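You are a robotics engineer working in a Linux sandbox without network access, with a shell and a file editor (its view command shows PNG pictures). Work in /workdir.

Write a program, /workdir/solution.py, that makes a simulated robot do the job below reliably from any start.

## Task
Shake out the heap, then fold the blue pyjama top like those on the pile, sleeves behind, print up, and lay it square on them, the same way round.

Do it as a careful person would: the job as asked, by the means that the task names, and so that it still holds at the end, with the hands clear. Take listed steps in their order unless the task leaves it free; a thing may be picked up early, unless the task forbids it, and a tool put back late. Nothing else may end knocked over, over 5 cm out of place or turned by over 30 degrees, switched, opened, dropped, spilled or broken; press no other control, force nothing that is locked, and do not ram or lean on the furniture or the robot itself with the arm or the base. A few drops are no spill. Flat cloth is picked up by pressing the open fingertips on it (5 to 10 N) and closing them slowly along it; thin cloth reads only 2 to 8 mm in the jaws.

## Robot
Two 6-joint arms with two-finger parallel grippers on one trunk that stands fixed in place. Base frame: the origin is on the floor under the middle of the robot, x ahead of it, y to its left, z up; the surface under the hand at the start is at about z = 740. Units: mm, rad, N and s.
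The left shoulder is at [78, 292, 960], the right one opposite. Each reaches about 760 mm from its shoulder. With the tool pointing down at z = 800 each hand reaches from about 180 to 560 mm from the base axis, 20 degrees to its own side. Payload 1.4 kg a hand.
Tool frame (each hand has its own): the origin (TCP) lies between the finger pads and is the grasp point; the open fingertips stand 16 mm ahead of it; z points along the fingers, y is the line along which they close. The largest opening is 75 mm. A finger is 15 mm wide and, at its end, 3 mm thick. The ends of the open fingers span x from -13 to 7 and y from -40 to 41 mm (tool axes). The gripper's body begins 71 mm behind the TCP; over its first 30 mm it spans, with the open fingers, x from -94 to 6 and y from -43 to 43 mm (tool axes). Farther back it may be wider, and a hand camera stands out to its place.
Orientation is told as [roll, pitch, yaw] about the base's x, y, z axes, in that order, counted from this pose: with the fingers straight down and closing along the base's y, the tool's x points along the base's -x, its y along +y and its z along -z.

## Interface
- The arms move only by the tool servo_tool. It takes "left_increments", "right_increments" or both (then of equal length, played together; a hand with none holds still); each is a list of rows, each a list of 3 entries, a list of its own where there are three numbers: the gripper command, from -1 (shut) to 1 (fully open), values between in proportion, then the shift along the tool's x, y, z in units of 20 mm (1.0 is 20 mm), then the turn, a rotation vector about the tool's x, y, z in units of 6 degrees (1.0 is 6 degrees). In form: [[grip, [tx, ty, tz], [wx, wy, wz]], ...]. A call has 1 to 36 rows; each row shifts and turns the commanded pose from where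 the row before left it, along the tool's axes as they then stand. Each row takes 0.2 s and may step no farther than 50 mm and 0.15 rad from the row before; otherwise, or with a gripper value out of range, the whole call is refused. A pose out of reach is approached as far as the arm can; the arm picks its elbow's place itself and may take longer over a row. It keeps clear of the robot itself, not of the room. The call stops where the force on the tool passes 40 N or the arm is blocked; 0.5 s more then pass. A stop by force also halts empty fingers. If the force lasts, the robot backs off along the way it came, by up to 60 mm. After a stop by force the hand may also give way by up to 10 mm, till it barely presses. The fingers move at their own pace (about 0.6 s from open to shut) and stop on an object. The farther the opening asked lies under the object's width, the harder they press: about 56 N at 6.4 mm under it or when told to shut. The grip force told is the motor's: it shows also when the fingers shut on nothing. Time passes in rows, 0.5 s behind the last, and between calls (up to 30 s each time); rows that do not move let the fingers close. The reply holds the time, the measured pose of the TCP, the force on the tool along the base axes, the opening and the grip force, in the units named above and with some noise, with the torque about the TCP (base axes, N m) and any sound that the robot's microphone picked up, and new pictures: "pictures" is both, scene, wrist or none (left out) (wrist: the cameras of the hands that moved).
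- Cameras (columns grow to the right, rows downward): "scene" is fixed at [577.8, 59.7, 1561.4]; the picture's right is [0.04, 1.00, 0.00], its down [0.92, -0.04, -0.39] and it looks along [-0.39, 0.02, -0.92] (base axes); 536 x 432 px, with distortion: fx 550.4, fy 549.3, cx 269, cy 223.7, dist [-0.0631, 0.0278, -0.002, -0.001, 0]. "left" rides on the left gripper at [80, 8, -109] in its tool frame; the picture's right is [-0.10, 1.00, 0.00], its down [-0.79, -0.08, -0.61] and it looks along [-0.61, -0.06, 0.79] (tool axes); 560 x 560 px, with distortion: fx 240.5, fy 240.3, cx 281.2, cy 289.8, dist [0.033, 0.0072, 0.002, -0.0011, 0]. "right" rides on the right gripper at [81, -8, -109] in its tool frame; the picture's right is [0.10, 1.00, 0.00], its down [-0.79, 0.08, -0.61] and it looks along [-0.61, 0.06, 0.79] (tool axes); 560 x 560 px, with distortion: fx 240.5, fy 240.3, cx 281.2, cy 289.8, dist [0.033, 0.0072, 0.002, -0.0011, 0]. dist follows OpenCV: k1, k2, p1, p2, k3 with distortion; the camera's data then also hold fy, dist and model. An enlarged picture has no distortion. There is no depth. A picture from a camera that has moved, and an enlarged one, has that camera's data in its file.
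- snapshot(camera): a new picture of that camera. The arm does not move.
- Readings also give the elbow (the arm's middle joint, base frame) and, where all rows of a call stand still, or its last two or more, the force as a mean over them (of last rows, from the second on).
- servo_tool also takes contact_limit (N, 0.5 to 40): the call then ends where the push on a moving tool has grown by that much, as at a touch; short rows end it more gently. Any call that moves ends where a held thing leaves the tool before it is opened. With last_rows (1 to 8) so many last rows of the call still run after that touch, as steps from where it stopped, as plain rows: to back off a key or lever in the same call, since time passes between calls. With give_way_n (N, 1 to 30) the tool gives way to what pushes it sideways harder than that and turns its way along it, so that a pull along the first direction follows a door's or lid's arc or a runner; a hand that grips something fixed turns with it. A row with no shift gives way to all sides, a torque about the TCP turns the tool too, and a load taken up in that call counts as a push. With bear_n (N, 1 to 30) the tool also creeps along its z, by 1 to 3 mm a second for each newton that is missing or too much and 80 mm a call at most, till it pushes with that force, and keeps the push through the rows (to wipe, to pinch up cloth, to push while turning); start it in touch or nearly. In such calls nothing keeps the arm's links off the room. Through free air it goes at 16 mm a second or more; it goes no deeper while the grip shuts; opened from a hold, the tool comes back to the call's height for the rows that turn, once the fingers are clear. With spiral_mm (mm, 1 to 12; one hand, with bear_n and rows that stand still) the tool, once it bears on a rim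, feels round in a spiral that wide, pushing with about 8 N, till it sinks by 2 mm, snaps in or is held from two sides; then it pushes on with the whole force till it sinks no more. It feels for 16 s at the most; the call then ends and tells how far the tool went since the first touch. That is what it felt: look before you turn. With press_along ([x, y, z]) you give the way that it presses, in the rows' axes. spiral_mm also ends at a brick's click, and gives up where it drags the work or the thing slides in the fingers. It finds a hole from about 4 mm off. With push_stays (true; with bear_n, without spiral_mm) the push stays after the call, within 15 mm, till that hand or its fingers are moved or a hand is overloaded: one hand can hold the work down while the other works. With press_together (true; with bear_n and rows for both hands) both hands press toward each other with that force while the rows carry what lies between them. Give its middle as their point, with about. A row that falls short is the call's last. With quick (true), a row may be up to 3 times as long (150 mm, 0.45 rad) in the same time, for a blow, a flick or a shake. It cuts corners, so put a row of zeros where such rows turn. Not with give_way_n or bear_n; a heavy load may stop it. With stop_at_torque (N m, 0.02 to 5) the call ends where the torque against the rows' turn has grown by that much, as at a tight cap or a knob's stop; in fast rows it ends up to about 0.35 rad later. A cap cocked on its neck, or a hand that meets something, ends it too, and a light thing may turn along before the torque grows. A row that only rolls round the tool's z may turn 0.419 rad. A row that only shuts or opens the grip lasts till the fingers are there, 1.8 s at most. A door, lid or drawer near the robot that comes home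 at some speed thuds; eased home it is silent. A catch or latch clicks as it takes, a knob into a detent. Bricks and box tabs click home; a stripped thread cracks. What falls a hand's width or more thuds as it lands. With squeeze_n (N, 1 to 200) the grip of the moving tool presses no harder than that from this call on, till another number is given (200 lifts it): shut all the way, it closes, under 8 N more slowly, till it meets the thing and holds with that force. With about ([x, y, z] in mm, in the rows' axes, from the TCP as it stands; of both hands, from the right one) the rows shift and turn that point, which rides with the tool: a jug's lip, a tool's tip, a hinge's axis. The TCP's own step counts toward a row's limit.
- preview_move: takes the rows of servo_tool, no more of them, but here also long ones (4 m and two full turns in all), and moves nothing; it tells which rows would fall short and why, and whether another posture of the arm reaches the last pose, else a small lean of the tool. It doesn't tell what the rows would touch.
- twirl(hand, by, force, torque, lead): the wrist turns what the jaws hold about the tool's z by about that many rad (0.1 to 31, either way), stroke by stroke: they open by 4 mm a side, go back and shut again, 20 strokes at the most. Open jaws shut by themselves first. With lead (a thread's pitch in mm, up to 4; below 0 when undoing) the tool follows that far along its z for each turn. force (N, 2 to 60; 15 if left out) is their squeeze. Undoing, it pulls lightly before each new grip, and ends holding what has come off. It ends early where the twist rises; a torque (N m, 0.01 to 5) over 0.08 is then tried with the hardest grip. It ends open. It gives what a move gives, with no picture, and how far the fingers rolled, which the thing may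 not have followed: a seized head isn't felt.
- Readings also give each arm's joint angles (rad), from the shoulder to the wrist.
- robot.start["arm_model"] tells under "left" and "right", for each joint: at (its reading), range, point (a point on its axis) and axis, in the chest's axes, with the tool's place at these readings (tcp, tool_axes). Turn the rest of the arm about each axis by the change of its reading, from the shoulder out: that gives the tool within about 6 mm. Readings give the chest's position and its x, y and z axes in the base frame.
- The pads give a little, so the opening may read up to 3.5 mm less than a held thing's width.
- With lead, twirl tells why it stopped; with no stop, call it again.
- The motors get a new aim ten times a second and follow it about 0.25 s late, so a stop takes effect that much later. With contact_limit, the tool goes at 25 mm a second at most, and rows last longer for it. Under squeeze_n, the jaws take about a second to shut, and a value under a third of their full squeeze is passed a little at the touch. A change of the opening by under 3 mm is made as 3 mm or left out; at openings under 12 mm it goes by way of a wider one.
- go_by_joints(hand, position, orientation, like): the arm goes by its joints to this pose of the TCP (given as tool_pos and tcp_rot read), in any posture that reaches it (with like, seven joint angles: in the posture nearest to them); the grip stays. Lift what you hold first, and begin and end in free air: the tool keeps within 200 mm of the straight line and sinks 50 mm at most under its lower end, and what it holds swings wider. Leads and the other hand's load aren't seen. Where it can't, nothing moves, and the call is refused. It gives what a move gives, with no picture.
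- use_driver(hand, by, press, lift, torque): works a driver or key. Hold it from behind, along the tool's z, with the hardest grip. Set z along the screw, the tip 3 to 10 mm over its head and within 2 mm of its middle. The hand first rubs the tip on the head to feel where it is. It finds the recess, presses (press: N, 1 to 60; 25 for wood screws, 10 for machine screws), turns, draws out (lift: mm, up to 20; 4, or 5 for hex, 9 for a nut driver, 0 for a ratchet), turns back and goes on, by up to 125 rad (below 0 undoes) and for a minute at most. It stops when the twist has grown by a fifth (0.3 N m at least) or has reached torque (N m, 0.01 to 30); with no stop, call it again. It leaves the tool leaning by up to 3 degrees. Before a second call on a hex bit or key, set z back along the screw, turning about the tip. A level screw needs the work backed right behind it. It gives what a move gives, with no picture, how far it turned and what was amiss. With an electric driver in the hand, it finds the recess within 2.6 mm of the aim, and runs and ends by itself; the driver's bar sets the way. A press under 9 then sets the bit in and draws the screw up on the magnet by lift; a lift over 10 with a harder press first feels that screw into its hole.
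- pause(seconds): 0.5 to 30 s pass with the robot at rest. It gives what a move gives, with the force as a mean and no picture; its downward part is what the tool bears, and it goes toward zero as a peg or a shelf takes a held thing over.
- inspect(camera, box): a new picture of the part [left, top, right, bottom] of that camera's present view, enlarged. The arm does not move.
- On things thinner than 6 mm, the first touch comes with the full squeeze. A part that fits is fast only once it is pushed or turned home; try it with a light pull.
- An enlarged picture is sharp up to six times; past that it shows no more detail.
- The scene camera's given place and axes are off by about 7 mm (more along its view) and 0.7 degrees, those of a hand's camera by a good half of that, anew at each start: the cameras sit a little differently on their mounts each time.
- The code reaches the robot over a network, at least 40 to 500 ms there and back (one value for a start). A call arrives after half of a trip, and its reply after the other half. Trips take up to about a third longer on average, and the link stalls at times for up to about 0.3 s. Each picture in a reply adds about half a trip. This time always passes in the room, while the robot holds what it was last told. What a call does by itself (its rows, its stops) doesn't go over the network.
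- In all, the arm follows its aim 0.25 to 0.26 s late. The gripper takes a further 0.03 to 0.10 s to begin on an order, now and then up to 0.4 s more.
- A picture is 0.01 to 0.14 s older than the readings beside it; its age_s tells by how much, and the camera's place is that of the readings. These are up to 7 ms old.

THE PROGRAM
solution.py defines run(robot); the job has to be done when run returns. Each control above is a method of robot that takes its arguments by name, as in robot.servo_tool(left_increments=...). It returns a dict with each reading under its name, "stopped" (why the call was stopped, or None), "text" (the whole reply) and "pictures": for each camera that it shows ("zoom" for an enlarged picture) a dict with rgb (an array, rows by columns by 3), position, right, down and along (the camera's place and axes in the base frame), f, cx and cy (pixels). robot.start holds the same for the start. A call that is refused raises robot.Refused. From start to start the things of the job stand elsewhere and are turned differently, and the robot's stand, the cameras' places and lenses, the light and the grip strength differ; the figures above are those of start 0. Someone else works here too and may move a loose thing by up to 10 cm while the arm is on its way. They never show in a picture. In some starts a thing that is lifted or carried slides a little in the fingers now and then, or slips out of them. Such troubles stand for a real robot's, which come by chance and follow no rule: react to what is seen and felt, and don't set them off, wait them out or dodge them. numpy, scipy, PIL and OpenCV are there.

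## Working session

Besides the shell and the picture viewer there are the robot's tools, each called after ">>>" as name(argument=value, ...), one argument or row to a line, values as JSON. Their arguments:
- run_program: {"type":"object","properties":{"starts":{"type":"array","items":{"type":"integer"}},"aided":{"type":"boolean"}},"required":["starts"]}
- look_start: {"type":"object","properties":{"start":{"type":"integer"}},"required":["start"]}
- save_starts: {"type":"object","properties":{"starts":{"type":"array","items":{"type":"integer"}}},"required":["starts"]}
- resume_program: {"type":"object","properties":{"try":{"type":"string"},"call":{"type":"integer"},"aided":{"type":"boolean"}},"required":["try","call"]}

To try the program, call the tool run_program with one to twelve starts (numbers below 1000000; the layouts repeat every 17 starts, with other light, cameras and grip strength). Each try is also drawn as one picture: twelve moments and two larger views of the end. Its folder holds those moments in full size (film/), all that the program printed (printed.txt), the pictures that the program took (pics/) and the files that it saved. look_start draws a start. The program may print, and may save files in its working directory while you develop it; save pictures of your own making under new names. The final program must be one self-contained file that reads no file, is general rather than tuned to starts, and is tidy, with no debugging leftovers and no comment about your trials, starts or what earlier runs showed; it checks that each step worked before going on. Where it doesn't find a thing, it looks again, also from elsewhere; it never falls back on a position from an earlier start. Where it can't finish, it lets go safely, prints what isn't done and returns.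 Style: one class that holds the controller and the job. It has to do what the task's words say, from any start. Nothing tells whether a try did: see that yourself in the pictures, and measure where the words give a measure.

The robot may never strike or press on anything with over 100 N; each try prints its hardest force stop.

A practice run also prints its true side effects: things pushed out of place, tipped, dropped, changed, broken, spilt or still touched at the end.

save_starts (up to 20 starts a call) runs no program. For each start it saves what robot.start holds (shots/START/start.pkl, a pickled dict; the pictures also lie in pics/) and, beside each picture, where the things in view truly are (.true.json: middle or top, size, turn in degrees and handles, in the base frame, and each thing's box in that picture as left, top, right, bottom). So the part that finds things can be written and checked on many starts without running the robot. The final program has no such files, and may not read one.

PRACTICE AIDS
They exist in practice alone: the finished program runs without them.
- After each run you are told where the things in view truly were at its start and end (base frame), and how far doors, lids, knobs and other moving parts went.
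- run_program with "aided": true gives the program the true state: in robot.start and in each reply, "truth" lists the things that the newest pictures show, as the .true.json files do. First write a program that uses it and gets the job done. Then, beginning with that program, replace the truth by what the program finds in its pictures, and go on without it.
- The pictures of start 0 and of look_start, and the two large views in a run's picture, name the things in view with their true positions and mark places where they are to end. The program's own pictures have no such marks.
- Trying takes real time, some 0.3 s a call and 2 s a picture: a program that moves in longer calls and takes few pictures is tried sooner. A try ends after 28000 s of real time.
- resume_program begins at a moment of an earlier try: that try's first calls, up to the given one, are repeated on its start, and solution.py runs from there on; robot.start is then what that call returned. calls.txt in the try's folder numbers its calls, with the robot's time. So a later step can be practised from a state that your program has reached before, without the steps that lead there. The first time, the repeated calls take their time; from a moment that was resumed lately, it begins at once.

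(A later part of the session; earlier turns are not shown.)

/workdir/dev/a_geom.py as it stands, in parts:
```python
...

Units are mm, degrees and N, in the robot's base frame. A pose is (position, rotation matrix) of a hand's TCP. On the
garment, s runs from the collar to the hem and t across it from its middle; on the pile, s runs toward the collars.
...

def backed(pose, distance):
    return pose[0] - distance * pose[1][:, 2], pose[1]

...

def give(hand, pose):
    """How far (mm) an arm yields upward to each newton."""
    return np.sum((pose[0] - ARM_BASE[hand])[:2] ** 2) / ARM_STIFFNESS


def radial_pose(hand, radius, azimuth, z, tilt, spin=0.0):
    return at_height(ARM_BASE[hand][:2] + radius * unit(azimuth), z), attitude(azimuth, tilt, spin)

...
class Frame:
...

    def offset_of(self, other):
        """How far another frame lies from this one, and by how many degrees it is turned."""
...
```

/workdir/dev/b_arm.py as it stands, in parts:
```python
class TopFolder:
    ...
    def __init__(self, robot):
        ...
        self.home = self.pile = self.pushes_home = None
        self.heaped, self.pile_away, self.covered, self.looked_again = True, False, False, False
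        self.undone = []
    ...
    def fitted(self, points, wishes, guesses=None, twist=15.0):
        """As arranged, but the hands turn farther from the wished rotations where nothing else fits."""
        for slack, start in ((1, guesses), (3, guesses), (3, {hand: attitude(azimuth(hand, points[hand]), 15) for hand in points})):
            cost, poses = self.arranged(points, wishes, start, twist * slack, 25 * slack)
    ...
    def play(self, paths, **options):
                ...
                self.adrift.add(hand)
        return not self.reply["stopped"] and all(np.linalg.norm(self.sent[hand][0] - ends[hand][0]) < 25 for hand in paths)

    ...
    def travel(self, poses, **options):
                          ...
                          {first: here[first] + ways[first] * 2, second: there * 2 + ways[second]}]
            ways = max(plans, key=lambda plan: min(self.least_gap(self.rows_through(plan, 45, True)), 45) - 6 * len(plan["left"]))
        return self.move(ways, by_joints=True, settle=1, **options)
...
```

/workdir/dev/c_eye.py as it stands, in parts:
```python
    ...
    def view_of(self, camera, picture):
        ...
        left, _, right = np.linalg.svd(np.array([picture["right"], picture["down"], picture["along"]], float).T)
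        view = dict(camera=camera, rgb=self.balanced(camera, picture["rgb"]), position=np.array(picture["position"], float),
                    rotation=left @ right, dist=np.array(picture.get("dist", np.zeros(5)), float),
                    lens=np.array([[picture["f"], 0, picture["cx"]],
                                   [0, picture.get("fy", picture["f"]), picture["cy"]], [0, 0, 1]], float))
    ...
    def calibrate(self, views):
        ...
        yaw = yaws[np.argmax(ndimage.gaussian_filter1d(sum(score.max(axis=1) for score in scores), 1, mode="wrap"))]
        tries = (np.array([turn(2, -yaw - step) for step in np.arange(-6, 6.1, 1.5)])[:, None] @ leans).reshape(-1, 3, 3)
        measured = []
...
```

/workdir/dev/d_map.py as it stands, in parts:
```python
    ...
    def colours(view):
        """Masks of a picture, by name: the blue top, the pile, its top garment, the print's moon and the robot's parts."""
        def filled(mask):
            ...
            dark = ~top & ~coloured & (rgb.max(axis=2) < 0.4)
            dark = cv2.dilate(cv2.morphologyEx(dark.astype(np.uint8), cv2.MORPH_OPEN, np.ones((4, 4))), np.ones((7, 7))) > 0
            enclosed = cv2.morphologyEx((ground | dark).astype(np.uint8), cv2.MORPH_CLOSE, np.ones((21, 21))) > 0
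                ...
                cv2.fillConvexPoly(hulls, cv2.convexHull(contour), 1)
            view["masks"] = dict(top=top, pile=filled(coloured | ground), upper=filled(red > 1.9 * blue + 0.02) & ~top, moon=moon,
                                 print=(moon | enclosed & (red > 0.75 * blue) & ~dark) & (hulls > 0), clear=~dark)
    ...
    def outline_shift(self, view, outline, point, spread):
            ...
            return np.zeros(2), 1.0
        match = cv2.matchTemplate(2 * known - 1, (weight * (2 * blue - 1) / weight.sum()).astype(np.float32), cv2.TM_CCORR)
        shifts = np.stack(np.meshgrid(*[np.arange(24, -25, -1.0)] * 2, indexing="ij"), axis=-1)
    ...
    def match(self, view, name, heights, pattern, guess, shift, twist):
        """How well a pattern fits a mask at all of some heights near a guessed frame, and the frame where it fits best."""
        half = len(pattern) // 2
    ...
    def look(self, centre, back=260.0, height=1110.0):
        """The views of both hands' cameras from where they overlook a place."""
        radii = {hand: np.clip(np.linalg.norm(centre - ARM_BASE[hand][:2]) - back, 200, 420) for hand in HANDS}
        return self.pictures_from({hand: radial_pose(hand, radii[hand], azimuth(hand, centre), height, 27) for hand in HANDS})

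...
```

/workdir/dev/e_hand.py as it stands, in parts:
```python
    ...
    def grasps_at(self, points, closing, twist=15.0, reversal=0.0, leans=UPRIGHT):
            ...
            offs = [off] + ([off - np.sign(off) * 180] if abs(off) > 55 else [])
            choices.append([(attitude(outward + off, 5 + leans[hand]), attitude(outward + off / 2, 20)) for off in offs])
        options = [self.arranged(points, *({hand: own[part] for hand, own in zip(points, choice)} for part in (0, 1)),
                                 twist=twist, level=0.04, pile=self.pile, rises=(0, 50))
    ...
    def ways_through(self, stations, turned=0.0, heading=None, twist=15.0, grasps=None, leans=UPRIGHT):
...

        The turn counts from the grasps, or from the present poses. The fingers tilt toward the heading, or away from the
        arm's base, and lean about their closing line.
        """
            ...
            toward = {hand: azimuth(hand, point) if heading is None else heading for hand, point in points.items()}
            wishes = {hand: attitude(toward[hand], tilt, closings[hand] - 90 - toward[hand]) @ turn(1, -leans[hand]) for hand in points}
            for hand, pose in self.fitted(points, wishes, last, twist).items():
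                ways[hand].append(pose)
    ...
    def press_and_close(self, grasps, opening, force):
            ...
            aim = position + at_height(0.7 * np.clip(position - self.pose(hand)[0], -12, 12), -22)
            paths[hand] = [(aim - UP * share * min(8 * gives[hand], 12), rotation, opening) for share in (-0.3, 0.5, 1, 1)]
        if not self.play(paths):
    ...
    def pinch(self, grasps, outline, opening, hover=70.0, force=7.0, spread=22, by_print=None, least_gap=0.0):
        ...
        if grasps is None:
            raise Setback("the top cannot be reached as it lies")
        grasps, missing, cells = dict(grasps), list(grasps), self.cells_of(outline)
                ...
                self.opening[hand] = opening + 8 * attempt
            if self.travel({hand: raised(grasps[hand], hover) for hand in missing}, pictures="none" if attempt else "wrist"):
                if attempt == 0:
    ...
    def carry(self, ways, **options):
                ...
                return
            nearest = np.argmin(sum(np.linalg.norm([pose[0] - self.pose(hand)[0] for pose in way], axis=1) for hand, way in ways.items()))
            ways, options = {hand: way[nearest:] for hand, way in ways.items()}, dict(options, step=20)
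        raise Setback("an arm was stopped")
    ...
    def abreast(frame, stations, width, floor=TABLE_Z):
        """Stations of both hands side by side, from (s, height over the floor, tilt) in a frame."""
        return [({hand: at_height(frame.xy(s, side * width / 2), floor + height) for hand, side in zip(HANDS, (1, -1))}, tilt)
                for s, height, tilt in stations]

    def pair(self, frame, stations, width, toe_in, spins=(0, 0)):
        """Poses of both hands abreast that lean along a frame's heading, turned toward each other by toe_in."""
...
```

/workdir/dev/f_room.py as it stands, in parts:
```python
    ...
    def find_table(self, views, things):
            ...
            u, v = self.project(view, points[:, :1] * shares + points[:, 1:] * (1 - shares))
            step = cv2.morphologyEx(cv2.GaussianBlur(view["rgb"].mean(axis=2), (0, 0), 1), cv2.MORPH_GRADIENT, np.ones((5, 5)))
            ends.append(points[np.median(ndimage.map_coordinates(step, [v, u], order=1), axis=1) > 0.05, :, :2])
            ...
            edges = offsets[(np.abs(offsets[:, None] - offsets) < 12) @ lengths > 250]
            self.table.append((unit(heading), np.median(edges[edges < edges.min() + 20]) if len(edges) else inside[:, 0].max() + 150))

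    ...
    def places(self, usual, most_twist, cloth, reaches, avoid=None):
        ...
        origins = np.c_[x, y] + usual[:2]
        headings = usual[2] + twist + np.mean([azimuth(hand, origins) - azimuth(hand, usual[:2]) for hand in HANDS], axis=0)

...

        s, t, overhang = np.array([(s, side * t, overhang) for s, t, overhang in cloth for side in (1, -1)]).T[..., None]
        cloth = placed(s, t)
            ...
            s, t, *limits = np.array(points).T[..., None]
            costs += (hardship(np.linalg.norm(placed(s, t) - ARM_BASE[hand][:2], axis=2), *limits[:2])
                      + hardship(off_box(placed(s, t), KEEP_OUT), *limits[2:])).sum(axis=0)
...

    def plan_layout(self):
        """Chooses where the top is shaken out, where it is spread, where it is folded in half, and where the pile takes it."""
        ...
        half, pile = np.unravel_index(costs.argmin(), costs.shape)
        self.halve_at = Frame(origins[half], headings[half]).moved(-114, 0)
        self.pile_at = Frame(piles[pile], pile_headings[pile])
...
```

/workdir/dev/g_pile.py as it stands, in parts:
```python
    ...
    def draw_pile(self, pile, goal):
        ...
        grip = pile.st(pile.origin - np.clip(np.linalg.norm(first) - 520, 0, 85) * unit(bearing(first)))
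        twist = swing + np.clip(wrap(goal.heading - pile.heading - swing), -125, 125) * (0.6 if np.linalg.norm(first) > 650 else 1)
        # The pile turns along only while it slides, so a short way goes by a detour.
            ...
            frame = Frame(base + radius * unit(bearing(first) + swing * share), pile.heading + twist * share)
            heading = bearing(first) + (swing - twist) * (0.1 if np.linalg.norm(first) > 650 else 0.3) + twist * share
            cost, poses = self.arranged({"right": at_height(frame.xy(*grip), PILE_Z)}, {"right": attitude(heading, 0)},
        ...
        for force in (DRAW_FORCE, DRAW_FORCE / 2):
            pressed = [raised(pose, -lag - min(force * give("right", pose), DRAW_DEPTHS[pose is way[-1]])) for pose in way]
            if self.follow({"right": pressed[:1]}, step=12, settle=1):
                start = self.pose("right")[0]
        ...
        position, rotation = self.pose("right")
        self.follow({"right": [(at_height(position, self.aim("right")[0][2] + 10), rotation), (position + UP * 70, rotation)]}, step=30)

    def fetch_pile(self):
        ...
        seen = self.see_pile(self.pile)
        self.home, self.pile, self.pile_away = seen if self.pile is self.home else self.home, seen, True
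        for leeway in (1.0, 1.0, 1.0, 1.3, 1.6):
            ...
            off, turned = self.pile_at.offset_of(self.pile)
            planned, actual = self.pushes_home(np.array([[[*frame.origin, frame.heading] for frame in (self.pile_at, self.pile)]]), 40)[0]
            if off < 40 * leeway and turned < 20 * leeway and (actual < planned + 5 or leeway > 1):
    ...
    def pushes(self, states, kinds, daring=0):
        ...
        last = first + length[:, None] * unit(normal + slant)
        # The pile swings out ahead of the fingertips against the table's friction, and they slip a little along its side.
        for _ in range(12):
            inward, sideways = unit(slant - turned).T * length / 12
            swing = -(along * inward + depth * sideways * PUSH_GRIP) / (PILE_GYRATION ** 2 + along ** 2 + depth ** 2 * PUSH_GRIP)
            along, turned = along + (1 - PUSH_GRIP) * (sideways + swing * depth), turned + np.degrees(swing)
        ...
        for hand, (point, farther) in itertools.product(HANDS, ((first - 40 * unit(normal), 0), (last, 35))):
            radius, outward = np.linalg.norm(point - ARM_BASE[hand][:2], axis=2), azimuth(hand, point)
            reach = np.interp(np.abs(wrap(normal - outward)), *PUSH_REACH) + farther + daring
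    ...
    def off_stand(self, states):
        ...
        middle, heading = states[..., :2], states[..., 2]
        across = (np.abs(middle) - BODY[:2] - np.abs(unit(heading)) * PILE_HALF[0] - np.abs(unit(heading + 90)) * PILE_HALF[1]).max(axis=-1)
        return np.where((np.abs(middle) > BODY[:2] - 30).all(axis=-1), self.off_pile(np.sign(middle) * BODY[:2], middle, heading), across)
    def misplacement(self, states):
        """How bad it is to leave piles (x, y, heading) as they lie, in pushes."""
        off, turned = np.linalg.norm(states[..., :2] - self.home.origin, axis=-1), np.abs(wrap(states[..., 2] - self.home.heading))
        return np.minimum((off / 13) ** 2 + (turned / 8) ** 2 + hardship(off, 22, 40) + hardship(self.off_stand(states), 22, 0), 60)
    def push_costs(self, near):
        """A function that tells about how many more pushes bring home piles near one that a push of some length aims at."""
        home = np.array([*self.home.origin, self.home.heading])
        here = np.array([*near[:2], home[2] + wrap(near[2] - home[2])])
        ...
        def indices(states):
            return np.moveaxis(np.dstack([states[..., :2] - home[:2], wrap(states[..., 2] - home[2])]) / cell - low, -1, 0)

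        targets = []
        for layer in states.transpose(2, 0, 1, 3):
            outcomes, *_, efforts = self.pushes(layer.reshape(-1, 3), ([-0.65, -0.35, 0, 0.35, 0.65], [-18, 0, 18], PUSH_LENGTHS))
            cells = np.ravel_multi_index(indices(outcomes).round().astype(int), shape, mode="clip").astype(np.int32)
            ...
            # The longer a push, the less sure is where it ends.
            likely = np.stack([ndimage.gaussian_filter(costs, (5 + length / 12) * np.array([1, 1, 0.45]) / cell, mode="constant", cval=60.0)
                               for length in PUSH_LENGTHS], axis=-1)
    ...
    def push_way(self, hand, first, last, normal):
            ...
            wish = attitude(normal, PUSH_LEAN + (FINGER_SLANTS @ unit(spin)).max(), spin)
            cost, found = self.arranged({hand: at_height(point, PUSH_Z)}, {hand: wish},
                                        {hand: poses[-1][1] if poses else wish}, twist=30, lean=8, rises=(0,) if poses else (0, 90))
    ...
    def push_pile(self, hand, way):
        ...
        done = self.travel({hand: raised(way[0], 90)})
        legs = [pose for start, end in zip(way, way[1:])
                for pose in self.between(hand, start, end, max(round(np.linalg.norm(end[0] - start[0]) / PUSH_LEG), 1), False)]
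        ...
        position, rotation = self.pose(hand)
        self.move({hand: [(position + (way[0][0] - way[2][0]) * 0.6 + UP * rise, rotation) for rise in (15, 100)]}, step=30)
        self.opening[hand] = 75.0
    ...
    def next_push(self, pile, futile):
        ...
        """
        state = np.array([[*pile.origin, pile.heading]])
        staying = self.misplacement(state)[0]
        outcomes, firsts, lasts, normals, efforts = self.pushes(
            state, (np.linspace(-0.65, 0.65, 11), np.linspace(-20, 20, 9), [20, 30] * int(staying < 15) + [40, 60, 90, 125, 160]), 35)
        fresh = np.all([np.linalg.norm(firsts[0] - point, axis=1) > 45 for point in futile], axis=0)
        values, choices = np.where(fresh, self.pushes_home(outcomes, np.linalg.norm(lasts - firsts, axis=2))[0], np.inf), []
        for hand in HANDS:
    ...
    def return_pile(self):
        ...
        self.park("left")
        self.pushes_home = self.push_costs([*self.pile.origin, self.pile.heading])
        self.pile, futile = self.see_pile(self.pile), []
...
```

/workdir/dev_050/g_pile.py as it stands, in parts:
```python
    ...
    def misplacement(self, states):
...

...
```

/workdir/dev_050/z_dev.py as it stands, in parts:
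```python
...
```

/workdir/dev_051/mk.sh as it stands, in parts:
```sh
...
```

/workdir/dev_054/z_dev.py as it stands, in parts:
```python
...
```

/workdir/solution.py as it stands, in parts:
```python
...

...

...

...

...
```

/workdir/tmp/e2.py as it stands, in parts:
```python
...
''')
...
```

```bash
cd /workdir; export OMP_NUM_THREADS=1; cat > tmp/e7.py <<'E'
exec(open('/workdir/dev/ed.py').read())
def line(f,start,new,n=1):
    p='/workdir/dev/'+f; L=open(p).read().split('\n'); k=[i for i,l in enumerate(L) if l.strip().startswith(start)]; assert len(k)==1,(f,start,k)
    ind=L[k[0]][:len(L[k[0]])-len(L[k[0]].lstrip())]; L[k[0]:k[0]+n]=[ind+l for l in new.split('\n')]; open(p,'w').write('\n'.join(L))
f='b_arm.py'
line(f,'for slack, start in','''outward = {hand: attitude(azimuth(hand, points[hand]), 15) for hand in points}
for slack, start in ((1, guesses), (3, guesses), (3, outward)):''')
line(f,'return not self.reply["stopped"] and all','''arrived = all(np.linalg.norm(self.sent[hand][0] - ends[hand][0]) < 25 for hand in paths)
return arrived and not self.reply["stopped"]''')
line(f,'ways = max(plans','''gaps = [min(self.least_gap(self.rows_through(plan, 45, True)), 45) for plan in plans]
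ways = plans[np.argmax([gap - 6 * len(plan["left"]) for gap, plan in zip(gaps, plans)])]''')
line(f,'self.heaped, self.pile_away','''self.heaped = True
self.pile_away = self.covered = self.looked_again = False''')
f='c_eye.py'
line(f,'view = dict(camera=camera','''view = dict(camera=camera, rgb=self.balanced(camera, picture["rgb"]),
            position=np.array(picture["position"], float), rotation=left @ right,
            dist=np.array(picture.get("dist", np.zeros(5)), float),''',2)
line(f,'tries = (np.array([turn(2, -yaw - step)','''turns = np.array([turn(2, -yaw - step) for step in np.arange(-6, 6.1, 1.5)])
tries = (turns[:, None] @ leans).reshape(-1, 3, 3)''')
f='d_map.py'
line(f,'"""Masks of a picture','"""Masks of a picture, by name: the blue top, the pile, its upper garment, the print, and all but the robot."""')
line(f,'dark = cv2.dilate(','''dark = cv2.morphologyEx(dark.astype(np.uint8), cv2.MORPH_OPEN, np.ones((4, 4)))
dark = cv2.dilate(dark, np.ones((7, 7))) > 0''')
line(f,'view["masks"] = dict(','''stars = enclosed & (red > 0.75 * blue) & ~dark
view["masks"] = dict(top=top, pile=filled(coloured | ground), upper=filled(red > 1.9 * blue + 0.02) & ~top,
                     moon=moon, print=(moon | stars) & (hulls > 0), clear=~dark)''',2)
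line(f,'match = cv2.matchTemplate(2 * known','''template = (weight * (2 * blue - 1) / weight.sum()).astype(np.float32)
match = cv2.matchTemplate(2 * known - 1, template, cv2.TM_CCORR)''')
line(f,'"""How well a pattern fits','"""How well a pattern fits a mask at all of some heights near a guessed frame, and where it fits best."""')
line(f,'return self.pictures_from({hand: radial_pose','''return self.pictures_from({hand: radial_pose(hand, radius, azimuth(hand, centre), height, 27)
                           for hand, radius in radii.items()})''')
f='e_hand.py'
line(f,'choices.append([','''choices.append([(attitude(outward + off, 5 + leans[hand]), attitude(outward + off / 2, 20))
                for off in offs])''')
line(f,'The turn counts from','''The turn counts from the grasps, or from the present poses. The fingers tilt toward the heading, or away from
the arm's base, and lean about their closing line.''',2)
line(f,'wishes = {hand: attitude(toward','''wishes = {hand: attitude(toward[hand], tilt, closings[hand] - 90 - toward[hand]) @ turn(1, -leans[hand])
          for hand in points}''')
line(f,'paths[hand] = [(aim - UP * share * min(8','''depth = min(8 * gives[hand], 12)
paths[hand] = [(aim - UP * share * depth, rotation, opening) for share in (-0.3, 0.5, 1, 1)]''')
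line(f,'if self.travel({hand: raised(grasps','''above = {hand: raised(grasps[hand], hover) for hand in missing}
if self.travel(above, pictures="none" if attempt else "wrist"):''')
line(f,'nearest = np.argmin(sum(','''nearest = np.argmin(sum(np.linalg.norm([pose[0] - self.pose(hand)[0] for pose in way], axis=1)
                        for hand, way in ways.items()))''')
line(f,'return [({hand: at_height(frame.xy(s, side','''return [({hand: at_height(frame.xy(s, side * width / 2), floor + height) for hand, side in SIDES.items()}, tilt)''')
cut(f,'    def pair(',None,'''    def cuff_ways(self, stations, width):
        """Ways of the hands that hold the cuffs: abreast, leaning ahead, and turned a little toward each other."""
        frame = self.shake_at
        return {hand: [on_tips(points[hand], attitude(frame.heading - side * 15, tilt, CUFF_SPINS[hand]))
                       for points, tilt in self.abreast(frame, stations, width)]
                for hand, side in SIDES.items()}
''')
f='f_room.py'
line(f,'step = cv2.morphologyEx','''grey = cv2.GaussianBlur(view["rgb"].mean(axis=2), (0, 0), 1)
step = cv2.morphologyEx(grey, cv2.MORPH_GRADIENT, np.ones((5, 5)))''')
line(f,'self.table.append(','''edge = np.median(edges[edges < edges.min() + 20]) if len(edges) else inside[:, 0].max() + 150
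self.table.append((unit(heading), edge))''')
line(f,'headings = usual[2]','''swing = np.mean([azimuth(hand, origins) - azimuth(hand, usual[:2]) for hand in HANDS], axis=0)
headings = usual[2] + twist + swing''')
line(f,'s, t, overhang = np.array','''s, t, overhang = np.array([(s, side * t, most) for s, t, most in cloth for side in (1, -1)]).T[..., None]''')
cut(f,'    def plan_layout',None,'''    def plan_spreading(self):
        """Chooses where the top is shaken out, and where it is spread."""
        def best(usual, cloth, points):
            reaches = {hand: [(s, side * t, *limits) for s, t, *limits in points] for hand, side in SIDES.items()}
            _, origins, headings, _ = self.places(usual, 60, cloth, reaches, self.home)
            return Frame(origins[0], headings[0])

        shaken = best((500, -10, 0), [(-190, 155, 40), (-110, 215, 80), (0, 150, -15), (70, 200, 70), (125, 150, 0)],
                      [(160, 250, 710, 750, 30, 0), (-155, 250, 640, 660, 60, 15), (120, 135, 630, 660, 30, 0)])
        spread = best(shaken.state(), [(-190, 155, 40), (0, 150, -15), (100, 240, 50), (185, 140, 25), (200, 55, 30)],
                      [(215, 135, 735, 765, 30, 0), (-188, 135, 640, 660, 45, 5), (0, 135, 630, 660, 30, 0)])
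        self.shake_at, self.spread_at = shaken.moved(-500, 0), spread.moved(-500, 0)

    def plan_folding(self):
        """Chooses where the top is folded in half, and a place beside it for the pile that is not hard to leave."""
        cloth = [(-114, 160, 80), (-50, 190, 100), (10, 200, 100), (60, 160, 60), (90, 110, 10), (114, 55, 10),
                 (114, 0, 10), (-105, 90, 10)]
        costs, origins, headings, cloth = self.places((530, 126, -55), 35, cloth, {
            "left": [(-104, 140, 630, 660, 45, 10), (176, 140, 730, 765, 60, 30), (-92, -86, 590, 640, 80, 30)],
            "right": [(-104, -140, 630, 660, 90, 20), (176, -140, 730, 765, 60, 30), (68, -86, 545, 610, 80, 30)]})
        usual = (480, -210, -60)
        pile_costs, piles, pile_headings, _ = self.places(usual, 15, [(*PILE_HALF, 40), (*-PILE_HALF, 40)], {
            "left": [(-80, -80, 630, 740, 90, 30), (-80, 140, 750, 800, 30, 0)],
            "right": [(75, -80, 620, 650, 75, 30), (0, 0, 550, 600, 110, 70)]})
        self.pushes_home = self.push_costs(usual)
        pushes = self.pushes_home(np.c_[piles, pile_headings][None], 90)[0]
        pile_costs = pile_costs + 0.6 * pushes + 1.5 * np.maximum(pushes - 12, 0)
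        clear = [self.off_pile(points[:, None], piles, pile_headings).min(axis=0)
                 for points in cloth[4:14].transpose(1, 0, 2)]
        costs = costs[:, None] + pile_costs + hardship(np.array(clear, np.float32), 45, 5)
        half, pile = np.unravel_index(costs.argmin(), costs.shape)
        self.halve_at = Frame(origins[half], headings[half]).moved(-114, 0)
        self.pile_at = Frame(piles[pile], pile_headings[pile])
''')
sub('a_geom.py','''    def offset_of(''','''    def state(self):
        return np.array([*self.origin, self.heading])

    def offset_of(''')
f='g_pile.py'
line(f,'twist = swing + np.clip','''far_out = np.linalg.norm(first) > 650
twist = swing + np.clip(wrap(goal.heading - pile.heading - swing), -125, 125) * (0.6 if far_out else 1)''')
sub(f,'(0.1 if np.linalg.norm(first) > 650 else 0.3)','(0.1 if far_out else 0.3)')
line(f,'pressed = [raised(pose, -lag','''pressed = [raised(pose, -lag - min(force * give("right", pose), DRAW_DEPTHS[pose is way[-1]]))
           for pose in way]''')
line(f,'self.follow({"right": [(at_height(position','''relieved = at_height(position, self.aim("right")[0][2] + 10)
self.follow({"right": [(relieved, rotation), (position + UP * 70, rotation)]}, step=30)''')
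line(f,'planned, actual =','''planned, actual = self.pushes_home(np.array([[self.pile_at.state(), self.pile.state()]]), 40)[0]''')
line(f,'self.home, self.pile, self.pile_away =','''if self.pile is self.home:
    self.home = seen
self.pile, self.pile_away = seen, True''')
line(f,'# The pile swings out','''# The pile swings out ahead of the fingertips against the table's friction, and they slip along its side.''')
line(f,'swing = -(along','''inertia = PILE_GYRATION ** 2 + along ** 2 + depth ** 2 * PUSH_GRIP
swing = -(along * inward + depth * sideways * PUSH_GRIP) / inertia''')
line(f,'across = (np.abs(middle)','''beyond = np.abs(middle) - BODY[:2]
across = beyond - np.abs(unit(heading)) * PILE_HALF[0] - np.abs(unit(heading + 90)) * PILE_HALF[1]
off_corner = self.off_pile(np.sign(middle) * BODY[:2], middle, heading)
return np.where((beyond > -30).all(axis=-1), off_corner, across.max(axis=-1))''',2)
line(f,'off, turned = np.linalg.norm(states','''off = np.linalg.norm(states[..., :2] - self.home.origin, axis=-1)
turned = wrap(states[..., 2] - self.home.heading)
cost = (off / 13) ** 2 + (turned / 8) ** 2 + hardship(off, 22, 40) + hardship(self.off_stand(states), 22, 0)
return np.minimum(cost, 60)''',2)
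line(f,'"""A function that tells','''"""A function of piles between a near one and home, and of the lengths of the pushes that aim at them, which
tells about how many more pushes bring them home.
"""''')
line(f,'home = np.array([*self.home.origin','home = self.home.state()')
line(f,'return np.moveaxis(np.dstack','''offsets = np.dstack([states[..., :2] - home[:2], wrap(states[..., 2] - home[2])])
return np.moveaxis(offsets / cell - low, -1, 0)''')
line(f,'targets = []','targets, trials = [], ([-0.65, -0.35, 0, 0.35, 0.65], [-18, 0, 18], PUSH_LENGTHS)')
line(f,'outcomes, *_, efforts','outcomes, *_, efforts = self.pushes(layer.reshape(-1, 3), trials)')
sub(f,'trials','choices',0)
line(f,'likely = np.stack','''blurs = [(5 + length / 12) * np.array([1, 1, 0.45]) / cell for length in PUSH_LENGTHS]
likely = np.stack([ndimage.gaussian_filter(costs, blur, mode="constant", cval=60.0) for blur in blurs], -1)''',2)
line(f,'cost, found = self.arranged','''guess, rises = (poses[-1][1], (0,)) if poses else (wish, (0, 90))
cost, found = self.arranged({hand: at_height(point, PUSH_Z)}, {hand: wish}, {hand: guess},
                            twist=30, lean=8, rises=rises)''',2)
line(f,'legs = [pose for start','''legs = []
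for start, end in zip(way, way[1:]):
    legs += self.between(hand, start, end, max(round(np.linalg.norm(end[0] - start[0]) / PUSH_LEG), 1), False)''',2)
line(f,'self.move({hand: [(position + (way[0][0]','''behind = position + (way[0][0] - way[2][0]) * 0.6
self.move({hand: [(behind + UP * rise, rotation) for rise in (15, 100)]}, step=30)''')
line(f,'state = np.array([[*pile.origin','state = pile.state()[None]')
line(f,'outcomes, firsts, lasts, normals','''lengths = ([20, 30] if staying < 15 else []) + [40, 60, 90, 125, 160]
outcomes, firsts, lasts, normals, efforts = self.pushes(
    state, (np.linspace(-0.65, 0.65, 11), np.linspace(-20, 20, 9), lengths), 35)''',2)
line(f,'values, choices = np.where','''values = np.where(fresh, self.pushes_home(outcomes, np.linalg.norm(lasts - firsts, axis=2))[0], np.inf)
choices = []''')
sub(f,'self.push_costs([*self.pile.origin, self.pile.heading])','self.push_costs(self.pile.state())')
E
python3 tmp/e7.py; cat > dev/h_job.py <<'E'

    # ------------------------------------------------------------------- job

    def see_top(self, guess, s, z):
        """The top's outline from above a guessed frame's place s, and its own frame, from its print at height z."""
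        outline = self.find_top(self.look(guess.xy(s, 0)), (TABLE_Z + 2 + z) / 2)
        found = {view["camera"]: self.print_in(view, guess, z) for view in outline.views}
        best, clearest = max(found.values(), key=lambda match: match[0])
        if best < PRINT_SHOWS:
            raise Setback("the print does not show")
        frames = {hand: frame for hand, (score, frame) in found.items()
                  if score >= PRINT_SHOWS and np.linalg.norm(frame.xy(*MOON) - clearest.xy(*MOON)) < 45}
        moon = np.mean([frame.xy(*MOON) for frame in frames.values()], axis=0)
        self.print_offsets = {hand: np.clip(frame.xy(*MOON) - moon, -20, 20) for hand, frame in frames.items()}
        return outline, Frame(moon, bearing(sum(unit(frame.heading) for frame in frames.values()))).moved(*-MOON)

    def cuffs(self, outline):
        """The sleeves' ends, the left hand's first.

        They lie beside the print if that shows, else at a heap's two ends, else about where the hands last laid them.
        """
        cells = self.cells_of(outline)
        hull = cv2.convexHull(cells.astype(np.float32))[:, 0].astype(float)
        guess = Frame(cells.mean(axis=0), self.shake_at.heading + 160).moved(*-MOON)
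        score, top = self.print_in(outline.views[-1], guess, outline.z, 130, 80)
        shows = score >= PRINT_SHOWS and np.ptp(hull, axis=0).max() > 300
        if shows or not self.heaped:
            s, t = (top if shows else self.shake_at.moved(CUFF_LAY[-1][0] + 105, 0, 180)).st(hull).T
            return hull[[np.argmax(side * t - 0.5 * np.abs(s - 105)) for side in (-1, 1)]]
        apart = np.linalg.norm(hull[:, None] - hull, axis=2)
        ends = hull[list(np.unravel_index(apart.argmax(), apart.shape))]
        return ends[np.argsort(ends @ unit(-55))]

    def draw_closer(self, outline, point, receiver):
        """Draws the cloth at a point, or as near to it as a hand reaches, some way toward the receiving hand."""
        near, far = sorted(HANDS, key=lambda hand: distance(hand, point))
        cells = self.cells_of(outline._replace(mask=ndimage.binary_erosion(outline.mask, iterations=4)))
        beyond = np.maximum(distance(near, cells) - CUFF_REACH + 15, 0) + np.maximum(10 - self.on_table(cells), 0)
        point = cells[np.argmin(np.linalg.norm(cells - point, axis=1) + 10 * beyond)]
        self.park(far)
        closing = bearing(point - cells.mean(axis=0)) + CUFF_CLOSING
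        self.pinch(self.grasps_at({near: at_height(point, TABLE_Z + 3)}, closing, 30), outline, CUFF_OPENING, hover=120)
        toward = self.shake_at.xy(450, 130 * SIDES[receiver]) - point
        goal = point + np.clip(distance(receiver, point) - 580, 60, 190) * unit(bearing(toward))
        stations = [({near: at_height(point, TABLE_Z + 28)}, 15), ({near: at_height(goal, TABLE_Z + 14)}, 15)]
        self.carry(self.ways_through(stations, twist=40), step=25)
        self.let_go([near], rise=110)

    def cuff_grasps(self, outline):
        """Grasps at the cuffs, and the outline then; a cuff that its hand cannot reach is first drawn closer."""
        for _ in range(4):
            ends = self.cuffs(outline)
            axis = bearing(ends[0] - ends[1])
            points = {hand: at_height(Frame(end, axis).xy(*CUFF_INSETS[hand]), TABLE_Z + 3)
                      for hand, end in zip(HANDS, ends)}
            lacks = {hand: max(distance(hand, point) - CUFF_REACH, -self.on_table(point[:2]))
                     for hand, point in points.items()}
            worse = max(HANDS, key=lacks.get)
            if lacks[worse] < 0 and (grasps := self.grasps_at(points, axis + CUFF_CLOSING, 20)):
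                return grasps, outline
            self.draw_closer(outline, points[worse][:2], worse)
            outline = self.find_top(self.look(ends.mean(axis=0)))
        raise Setback("the top cannot be reached as it lies")

    def shake_out(self, outline):
        """Lifts the top by its cuffs, stretches and shakes it, and lays it on its front with the hem far and free."""
        self.pinch(*self.cuff_grasps(outline), CUFF_OPENING, hover=120, force=6)
        self.heaped = False
        self.carry({hand: raised(self.aim(hand), 120) for hand in HANDS})
        self.carry(self.cuff_ways([(450, 260, 30)], 350), by_joints=True)
        for width in (420, 460, 500):
            self.carry(self.cuff_ways([(440, 350, 35)], width), settle=1)
            if width - self.hands_apart() > 22:
                break
        width = min(width, self.hands_apart() + 10)
        self.shake(80, 2)
        self.carry(self.cuff_ways(CUFF_LAY[:1], width), step=35, settle=2)
        self.carry(self.cuff_ways(CUFF_LAY[1:], width), step=38)
        self.let_go(opening=CUFF_OPENING)
        return self.find_top(self.look(self.shake_at.xy(450, 0)))

    def spread(self, outline):
        """Lifts the top by the corners of its hem, shakes it, and lays it flat on its back."""
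        cells = self.shake_at.st(self.cells_of(outline))
        cells = cells[cells[:, 0] > cells[:, 0].max() - 110]
        corners = np.array([cells[np.argmax(cells @ (1, 0.8 * side))] for side in (1, -1)])
        hem = self.shake_at.moved(*corners.mean(axis=0), bearing(corners[0] - corners[1]) - 90)
        width = np.linalg.norm(corners[0] - corners[1])
        self.note("hem", corners.round().tolist(), round(width))
        if abs(width - 2 * TOP_HALF_WIDTH) > 35:
            raise Setback("the hem does not lie free")
        points = self.abreast(hem, [(-HEM_INSET[0], 2, 0)], width - 2 * HEM_INSET[1])[0][0]
        self.pinch(self.grasps_at(points, hem.heading, 25), outline, HEM_OPENING, force=6)
        frame, width = self.spread_at, self.hands_apart() + HEM_TAUT

        def ways(stations, slack=0, turned=0.0):
            return self.ways_through(self.abreast(frame, stations, width - slack), turned, frame.heading, twist=25)

        self.carry(ways([(560, 150, 30), (460, 400, 45)], 20, wrap(frame.heading - self.shake_at.heading)))
        self.carry(ways([(460, 480, 55)]), settle=1)
        self.shake(80, 2)
        self.lay(ways(HEM_LAY), 4)
        self.let_go()

    def lay(self, ways, rest, step=30, settle=1, **options):
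        """Carries the top to the start of ways, lets it come to rest for some rows, and lays it along them."""
        self.carry({hand: way[0] for hand, way in ways.items()}, step=35, settle=rest)
        self.carry({hand: way[1:] for hand, way in ways.items()}, step=step, settle=settle, **options)

    def see_flat(self, leeway):
        """The spread top's outline, its frame and the t of its two sides."""
        outline, top = self.see_top(self.spread_at.moved(HEM_LAY[-1][0] + TOP_LENGTH, 0, 180), 200, TABLE_Z + 6)
        s, t = top.st(self.cells_of(outline)).T
        sides = np.mean([np.percentile(np.r_[0, t[np.abs(s - row) < 6]], (0, 100)) for row in (250, 280, 310)], axis=0)
        self.note("FLAT", round(top.heading), "s", s.min().round(), s.max().round(), "sides", sides)
        if max(*np.abs(np.abs(sides) - TOP_HALF_WIDTH), s.min() - 25, TOP_LENGTH - 5 - s.max()) > 26 * leeway:
            raise Setback("the top does not lie flat")
        return outline, top, sides

    def halve(self, leeway):
        """Lifts the flat top by its sides at half its length, and lays it down with the lower half behind."""
        outline, top, sides = self.see_flat(leeway)
        middle = top.moved(HALF_LENGTH, sides.mean(), 180 + HALF_SKEW)
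        points = self.abreast(middle, [(0, 2, 0)], np.ptp(sides) - 2 * HALF_INSET)[0][0]
        grasps = self.grasps_at(points, middle.heading + 180, reversal=1.2)
        self.pinch(grasps, outline, HALF_OPENING, by_print=top.heading)
        frame, width = self.halve_at, self.hands_apart() + HALF_TAUT
        stations = self.abreast(middle, [(0, 100, 15), (0, 200, 25), (0, 290, 30)], width)
        self.carry(self.ways_through(stations, twist=25), step=40)
        self.shake(40, 1)
        stations = self.abreast(frame, HALF_LAY, width)
        self.lay(self.ways_through(stations, wrap(frame.heading - middle.heading), frame.heading, FOLD_TWIST), 3)
        self.let_go()

    def see_half(self, leeway):
        """The halved top's outline, its frame and its length from the collar to the fold."""
        outline, printed = self.see_top(self.halve_at.moved(2 * 114, 0, 180), 120, TABLE_Z + 14)
        s, t = printed.st(self.cells_of(outline)).T
        columns = np.arange(-90, 91, 10)
        slope, length = np.polyfit(columns, [s[np.abs(t - column) < 5].max(initial=0) for column in columns], 1)
        skew = np.degrees(np.arctan(slope))
        top = printed.moved(*MOON, -skew / 2).moved(*-MOON)
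        s, t = top.st(self.cells_of(outline)).T
        collar_end = s[np.abs(t) < SIDE_FOLD].min()
        self.note("HALF L", round(length), "skew", round(skew, 1), "body", collar_end.round())
        if max(abs(length - 216) / 15, abs(skew) / 4.5, abs(collar_end - 4) / 17) > leeway:
            raise Setback("the fold across the top is not straight")
        return outline, top, length

    def pile_offsets(self):
        """How far each hand has to shift to meet the pile as its camera sees it; fetches it anew if it has moved."""
        for _ in range(3):
            self.park("right")
            seen = self.see_pile(self.pile, hand="left")
            off, turned = self.pile.offset_of(seen)
            if off < 50 and turned < 12:
                break
            self.fetch_pile()
        s, t = 0.9 * np.clip(self.pile.st(seen.origin), -20, 20)
        return {"left": self.pile.xy(s, t) - self.pile.origin, "right": self.pile.xy(s, 0) - self.pile.origin}

    def pinch_side(self, outline, top):
        """Pinches all layers of the halved top at both ends of a side's fold; gives the grasps and their middle's s."""
        s, t = top.st(self.cells_of(outline)).T
        ends = {"left": s[np.abs(t - SIDE_FOLD) < 6].max() - FOLD_INSET, "right": SHOULDER_INSET}
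        points = {hand: at_height(top.xy(end, SIDE_FOLD), TABLE_Z + 3) for hand, end in ends.items()}
        grasps = self.pinch(self.grasps_at(points, top.heading + 90, leans=SIDE_LEANS), outline, SIDE_OPENING,
                            force=8, spread=30, by_print=top.heading + 90, least_gap=1.5)
        # The pinch at the shoulder has to catch the hem below it too.
        for gap in SIDE_GAPS:
            if self.reply["right_finger_gap"] < gap:
                self.note("thin", self.reply["right_finger_gap"])
                self.jaws(["right"], SIDE_OPENING)
                self.move({"right": raised(self.pose("right"), 30)})
                self.press_and_close({"right": grasps["right"]}, SIDE_OPENING, 10)
        return grasps, (ends["left"] + ends["right"]) / 2

    def fold_onto_pile(self, leeway):
        """Lifts the halved top by one side's fold, so that this sleeve hangs behind, and lays it over the other."""
        offsets = self.pile_offsets()
        outline, top, length = self.see_half(1.5 * leeway)
        grasps, middle = self.pinch_side(outline, top)
        fold, width = top.moved(middle, SIDE_FOLD, -90), self.hands_apart() + SIDE_TAUT
        stations = self.abreast(fold, [(5, 60, 5), (30, 200, 15), (40, 340, 25)], width)
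        self.carry(self.ways_through(stations, 0, fold.heading, FOLD_TWIST, grasps, SIDE_LEANS), step=40)
        self.lay_on_pile(grasps, fold.heading, width, length / 2 - middle + LAY_FORWARD, offsets, leeway)
        self.jaws(HANDS, 25)
        self.covered = True
        self.move({hand: backed(self.aim(hand), 30) for hand in HANDS}, step=20)
        apart = {hand: tips_of(self.aim(hand)) + at_height(-30 * side * unit(self.pile.heading), 70)
                 for hand, side in SIDES.items()}
        self.move(self.ways_through([(apart, 10)], twist=40), step=30)

    def lay_on_pile(self, grasps, heading, width, forward, offsets, leeway):
        """Lays the hanging top across the pile; while it comes to lie askew, lifts it again and corrects the way."""
        midway = Frame(self.pile.origin, self.pile.heading + wrap(self.home.heading - self.pile.heading) / 2)
        creep = CREEP * midway.st(self.home.origin)
        turned, shift = wrap(self.pile.heading + 90 - heading), np.zeros(2)
        across = self.pile.moved(forward - creep[0], -creep[1], 90)
        for tolerance, gain in ((10, 0.9), (12, 0.7), (14, 0.7), (22 * leeway, 0.0)):
            # Hanging, the top leans toward its fold, so the hands stay toward the collar by a share of their height.
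            shear = (LAY_SHEAR + (shift[1] - shift[0]) / 180) * unit(self.pile.heading)
            stations = [({hand: point + at_height(offsets[hand] + shear * (point[2] - PILE_Z), 0)
                          for hand, point in points.items()}, tilt)
                        for points, tilt in self.abreast(across, PILE_LAY, width, PILE_Z)]
            self.lay(self.ways_through(stations, turned, across.heading, FOLD_TWIST, grasps, LAY_LEANS), 6,
                     step=25, settle=2, pictures="wrist")
            error = self.laid_at() + creep[0]
            self.note("laid", shift, "error", error)
            if np.abs(error).max() < tolerance:
                return
            shift = np.clip(shift - gain * error, -40, 40)
            across = self.pile.moved(forward + shift[0] - creep[0], -creep[1], 90)
            stations = self.abreast(across, PILE_LIFT, width, PILE_Z)
            self.carry(self.ways_through(stations, turned, across.heading, FOLD_TWIST, grasps, SIDE_LEANS), step=40)
        raise Setback("the top does not come to lie square on the pile")

    def beyond_corner(self, view, side, name):
        """How far a mask reaches, across the line of sight, beyond one of the pile's far corners."""
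        corner = self.pile.xy(side * 104, 85)
        curtain = Frame(corner, bearing(corner - view["position"][:2]) - side * 90)
        outward, z = np.meshgrid(np.arange(-70.0, 71), np.arange(TABLE_Z + 5, TABLE_Z + 95))
        pixels = self.project(view, np.dstack([curtain.xy(outward, 0), z]))
        covered = cv2.remap(self.colours(view)[name].astype(np.float32), *pixels, cv2.INTER_LINEAR).sum(axis=0) > 3
        return outward[0, covered].max(initial=-40)

    def laid_at(self):
        """From the hands that have just laid the top: how far its near and its far side lie off along the pile."""
        left, right = (self.close_view(hand) for hand in HANDS)
        at_fold = self.beyond_corner(left, -1, "top") - np.clip(self.beyond_corner(left, -1, "upper"), -30, 5)
        # A camera that isn't beyond the collar's edge sees the near corner in the far one's place.
        sees_corner = self.pile.st(right["position"])[0] > PILE_HALF[0]
        at_collar = self.beyond_corner(right, 1, "top") if sees_corner else 20 - 0.7 * at_fold
        return LAY_GAUGE @ (1, at_fold, at_collar)

    def inspect_result(self):
        """Checks from above that the top lies along the pile's edges, with its print up and the same way round."""
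        self.park("left")
        view, grid = self.look_down(self.pile.origin), self.pile.grid((-220, 220), (-220, 220))
        patches = self.patches([view], grid, (PILE_Z + 6, PILE_Z + 20), "top")
        if not patches:
            self.undone.append("the top does not lie on the pile")
            return
        cells = grid.cells(patches[0])
        self.note("RESULT", cells.min(axis=0), cells.max(axis=0), "area", len(cells) * 4)
        off = np.abs(np.array([-cells.min(axis=0), cells.max(axis=0)]) - PILE_HALF).max()
        if off > 25:
            self.undone.append("an edge of the top lies %d mm from the pile's" % off)
        if self.print_in(view, self.pile.moved(PILE_HALF[0], 0, 180), PILE_Z + 25, 50, 20)[0] < PRINT_SHOWS:
            self.undone.append("the print does not show as on the pile")

    def put_down(self):
        """Lays whatever the hands still hold up on the table, lets go and lifts both hands clear."""
        holding = [hand for hand in HANDS if self.holds(hand) and self.aim(hand)[0][2] > TABLE_Z + 45]
        width = np.clip(self.hands_apart(), 130, 280)
        for hand in HANDS:
            if hand not in holding:
                self.jaws([hand], 40.0)
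                self.move({hand: raised(self.aim(hand), max(TABLE_Z + 120 - self.aim(hand)[0][2], 1))})
        for hand in set(HANDS) - set(holding):
            self.park(hand)
        if holding:
            place = self.halve_at if self.pile_away else self.shake_at.moved(330, 0)
            stations = [({hand: points[hand] for hand in holding}, tilt)
                        for points, tilt in self.abreast(place, [(180, 260, 30), (30, 30, 10)], width)]
            self.move(self.ways_through(stations, twist=90), step=30)
            self.let_go(holding, 40.0, 110)

    def clear_up(self):
        self.put_down()
        if self.pile_away:
            self.return_pile()

    def work(self):
        """The whole job; after a setback it begins again with shaking out, and in time grows less particular."""
        outline = self.survey()
        self.plan_spreading()
        self.plan_folding()
        for leeway in LEEWAYS:
            try:
                self.spread(self.shake_out(outline))
                self.halve(leeway)
                self.see_half(leeway)
                self.fetch_pile()
                self.fold_onto_pile(leeway)
                break
            except Setback as setback:
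                self.note("SETBACK", setback)
                print("Beginning again: %s." % setback)
                self.clear_up()
                outline = self.find_top(self.look(self.spread_at.xy(480, 0)))
        else:
            raise Unfinished("the top does not come to lie neatly")
        self.inspect_result()
        self.return_pile()

    def run(self):
        """Does the job, leaves the hands empty and clear in any case, and prints what is not done."""
        try:
            self.work()
        except Exception as reason:
            self.note("EXC", repr(reason)[:200], [(f.name, f.lineno) for f in __import__("traceback").extract_tb(reason.__traceback__)])
            self.undone.append(str(reason) if self.covered else "the top is not folded on the pile: %s" % reason)
            with contextlib.suppress(Exception):
                self.clear_up()
        for hand in HANDS:
            with contextlib.suppress(Unfinished, self.robot.Refused):
                self.jaws([hand], 75.0)
                self.park(hand)
        if self.pile_away:
            self.undone.append("the pile is not back where it lay")
        print("Not done: %s." % "; ".join(self.undone) if self.undone else "The top lies folded on the pile.")
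E
cat > tmp/e8.py <<'E'
exec(open('/workdir/dev/ed.py').read())
sub('a_geom.py','def give(hand, pose):','''def distance(hand, point):
    """How far points lie from an arm's base, seen from above."""
    return np.linalg.norm(np.asarray(point)[..., :2] - ARM_BASE[hand][:2], axis=-1)


def give(hand, pose):''')
sub('a_geom.py','np.sum((pose[0] - ARM_BASE[hand])[:2] ** 2) / ARM_STIFFNESS','distance(hand, pose[0]) ** 2 / ARM_STIFFNESS')
sub('a_geom.py','''def backed(pose, distance):
    return pose[0] - distance * pose''','''def backed(pose, length):
    return pose[0] - length * pose''')
sub('a_geom.py','def radial_pose(hand, radius, azimuth, z, tilt, spin=0.0):\n    return at_height(ARM_BASE[hand][:2] + radius * unit(azimuth), z), attitude(azimuth, tilt, spin)','def radial_pose(hand, radius, outward, z, tilt, spin=0.0):\n    return at_height(ARM_BASE[hand][:2] + radius * unit(outward), z), attitude(outward, tilt, spin)')
sub('d_map.py','np.linalg.norm(centre - ARM_BASE[hand][:2])','distance(hand, centre)',0)
sub('f_room.py','np.linalg.norm(placed(s, t) - ARM_BASE[hand][:2], axis=2)','distance(hand, placed(s, t))')
sub('g_pile.py','np.linalg.norm(point - ARM_BASE[hand][:2], axis=2)','distance(hand, point)')
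sub('f_room.py','.moved(-114, 0)','.moved(-PILE_HALF[0], 0)')
sub('h_job.py','moved(2 * 114, 0, 180)','moved(2 * PILE_HALF[0], 0, 180)')
sub('h_job.py','''        for hand in set(HANDS) - set(holding):
            self.park(hand)
''','''        for hand in free:
            self.park(hand)
''')
sub('h_job.py','''        width = np.clip(self.hands_apart(), 130, 280)
        for hand in HANDS:
            if hand not in holding:
                self.jaws([hand], 40.0)
                self.move({hand: raised(self.aim(hand), max(TABLE_Z + 120 - self.aim(hand)[0][2], 1))})
''','''        free, width = [hand for hand in HANDS if hand not in holding], np.clip(self.hands_apart(), 130, 280)
        for hand in free:
            self.jaws([hand], 40.0)
        for hand in free:
            self.move({hand: raised(self.aim(hand), max(TABLE_Z + 120 - self.aim(hand)[0][2], 1))})
''')
sub('z_dev.py','''    def plan_layout(s):
        super().plan_layout();''','''    def plan_folding(s):
        super().plan_folding();''')
E
python3 tmp/e8.py; cat > dev/final.sh <<'E'
#!/bin/bash
cd /workdir; python3 - <<'P'
import glob,re
s=''.join(open(f).read() for f in sorted(glob.glob('dev/[a-y]_*.py')))
s=re.sub(r'(?m)^ *self\.note\(.*\n','',s)
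s=re.sub(r'\n{4,}','\n\n\n',s).rstrip('\n')+'\n\n\ndef run(robot):\n    TopFolder(robot).run()\n'
open('solution.py','w').write(s); compile(s,'solution.py','exec')
print(len(s.split('\n')),'lines; long:',[i+1 for i,l in enumerate(s.split('\n')) if len(l)>120])
P
E
bash dev/final.sh; grep -n 'note\|LINE_\|MID_\|HEM_CLOSING\|OFFSET_GAIN\|LAY_REST' solution.py
```

```text
1646 lines; long: []
```

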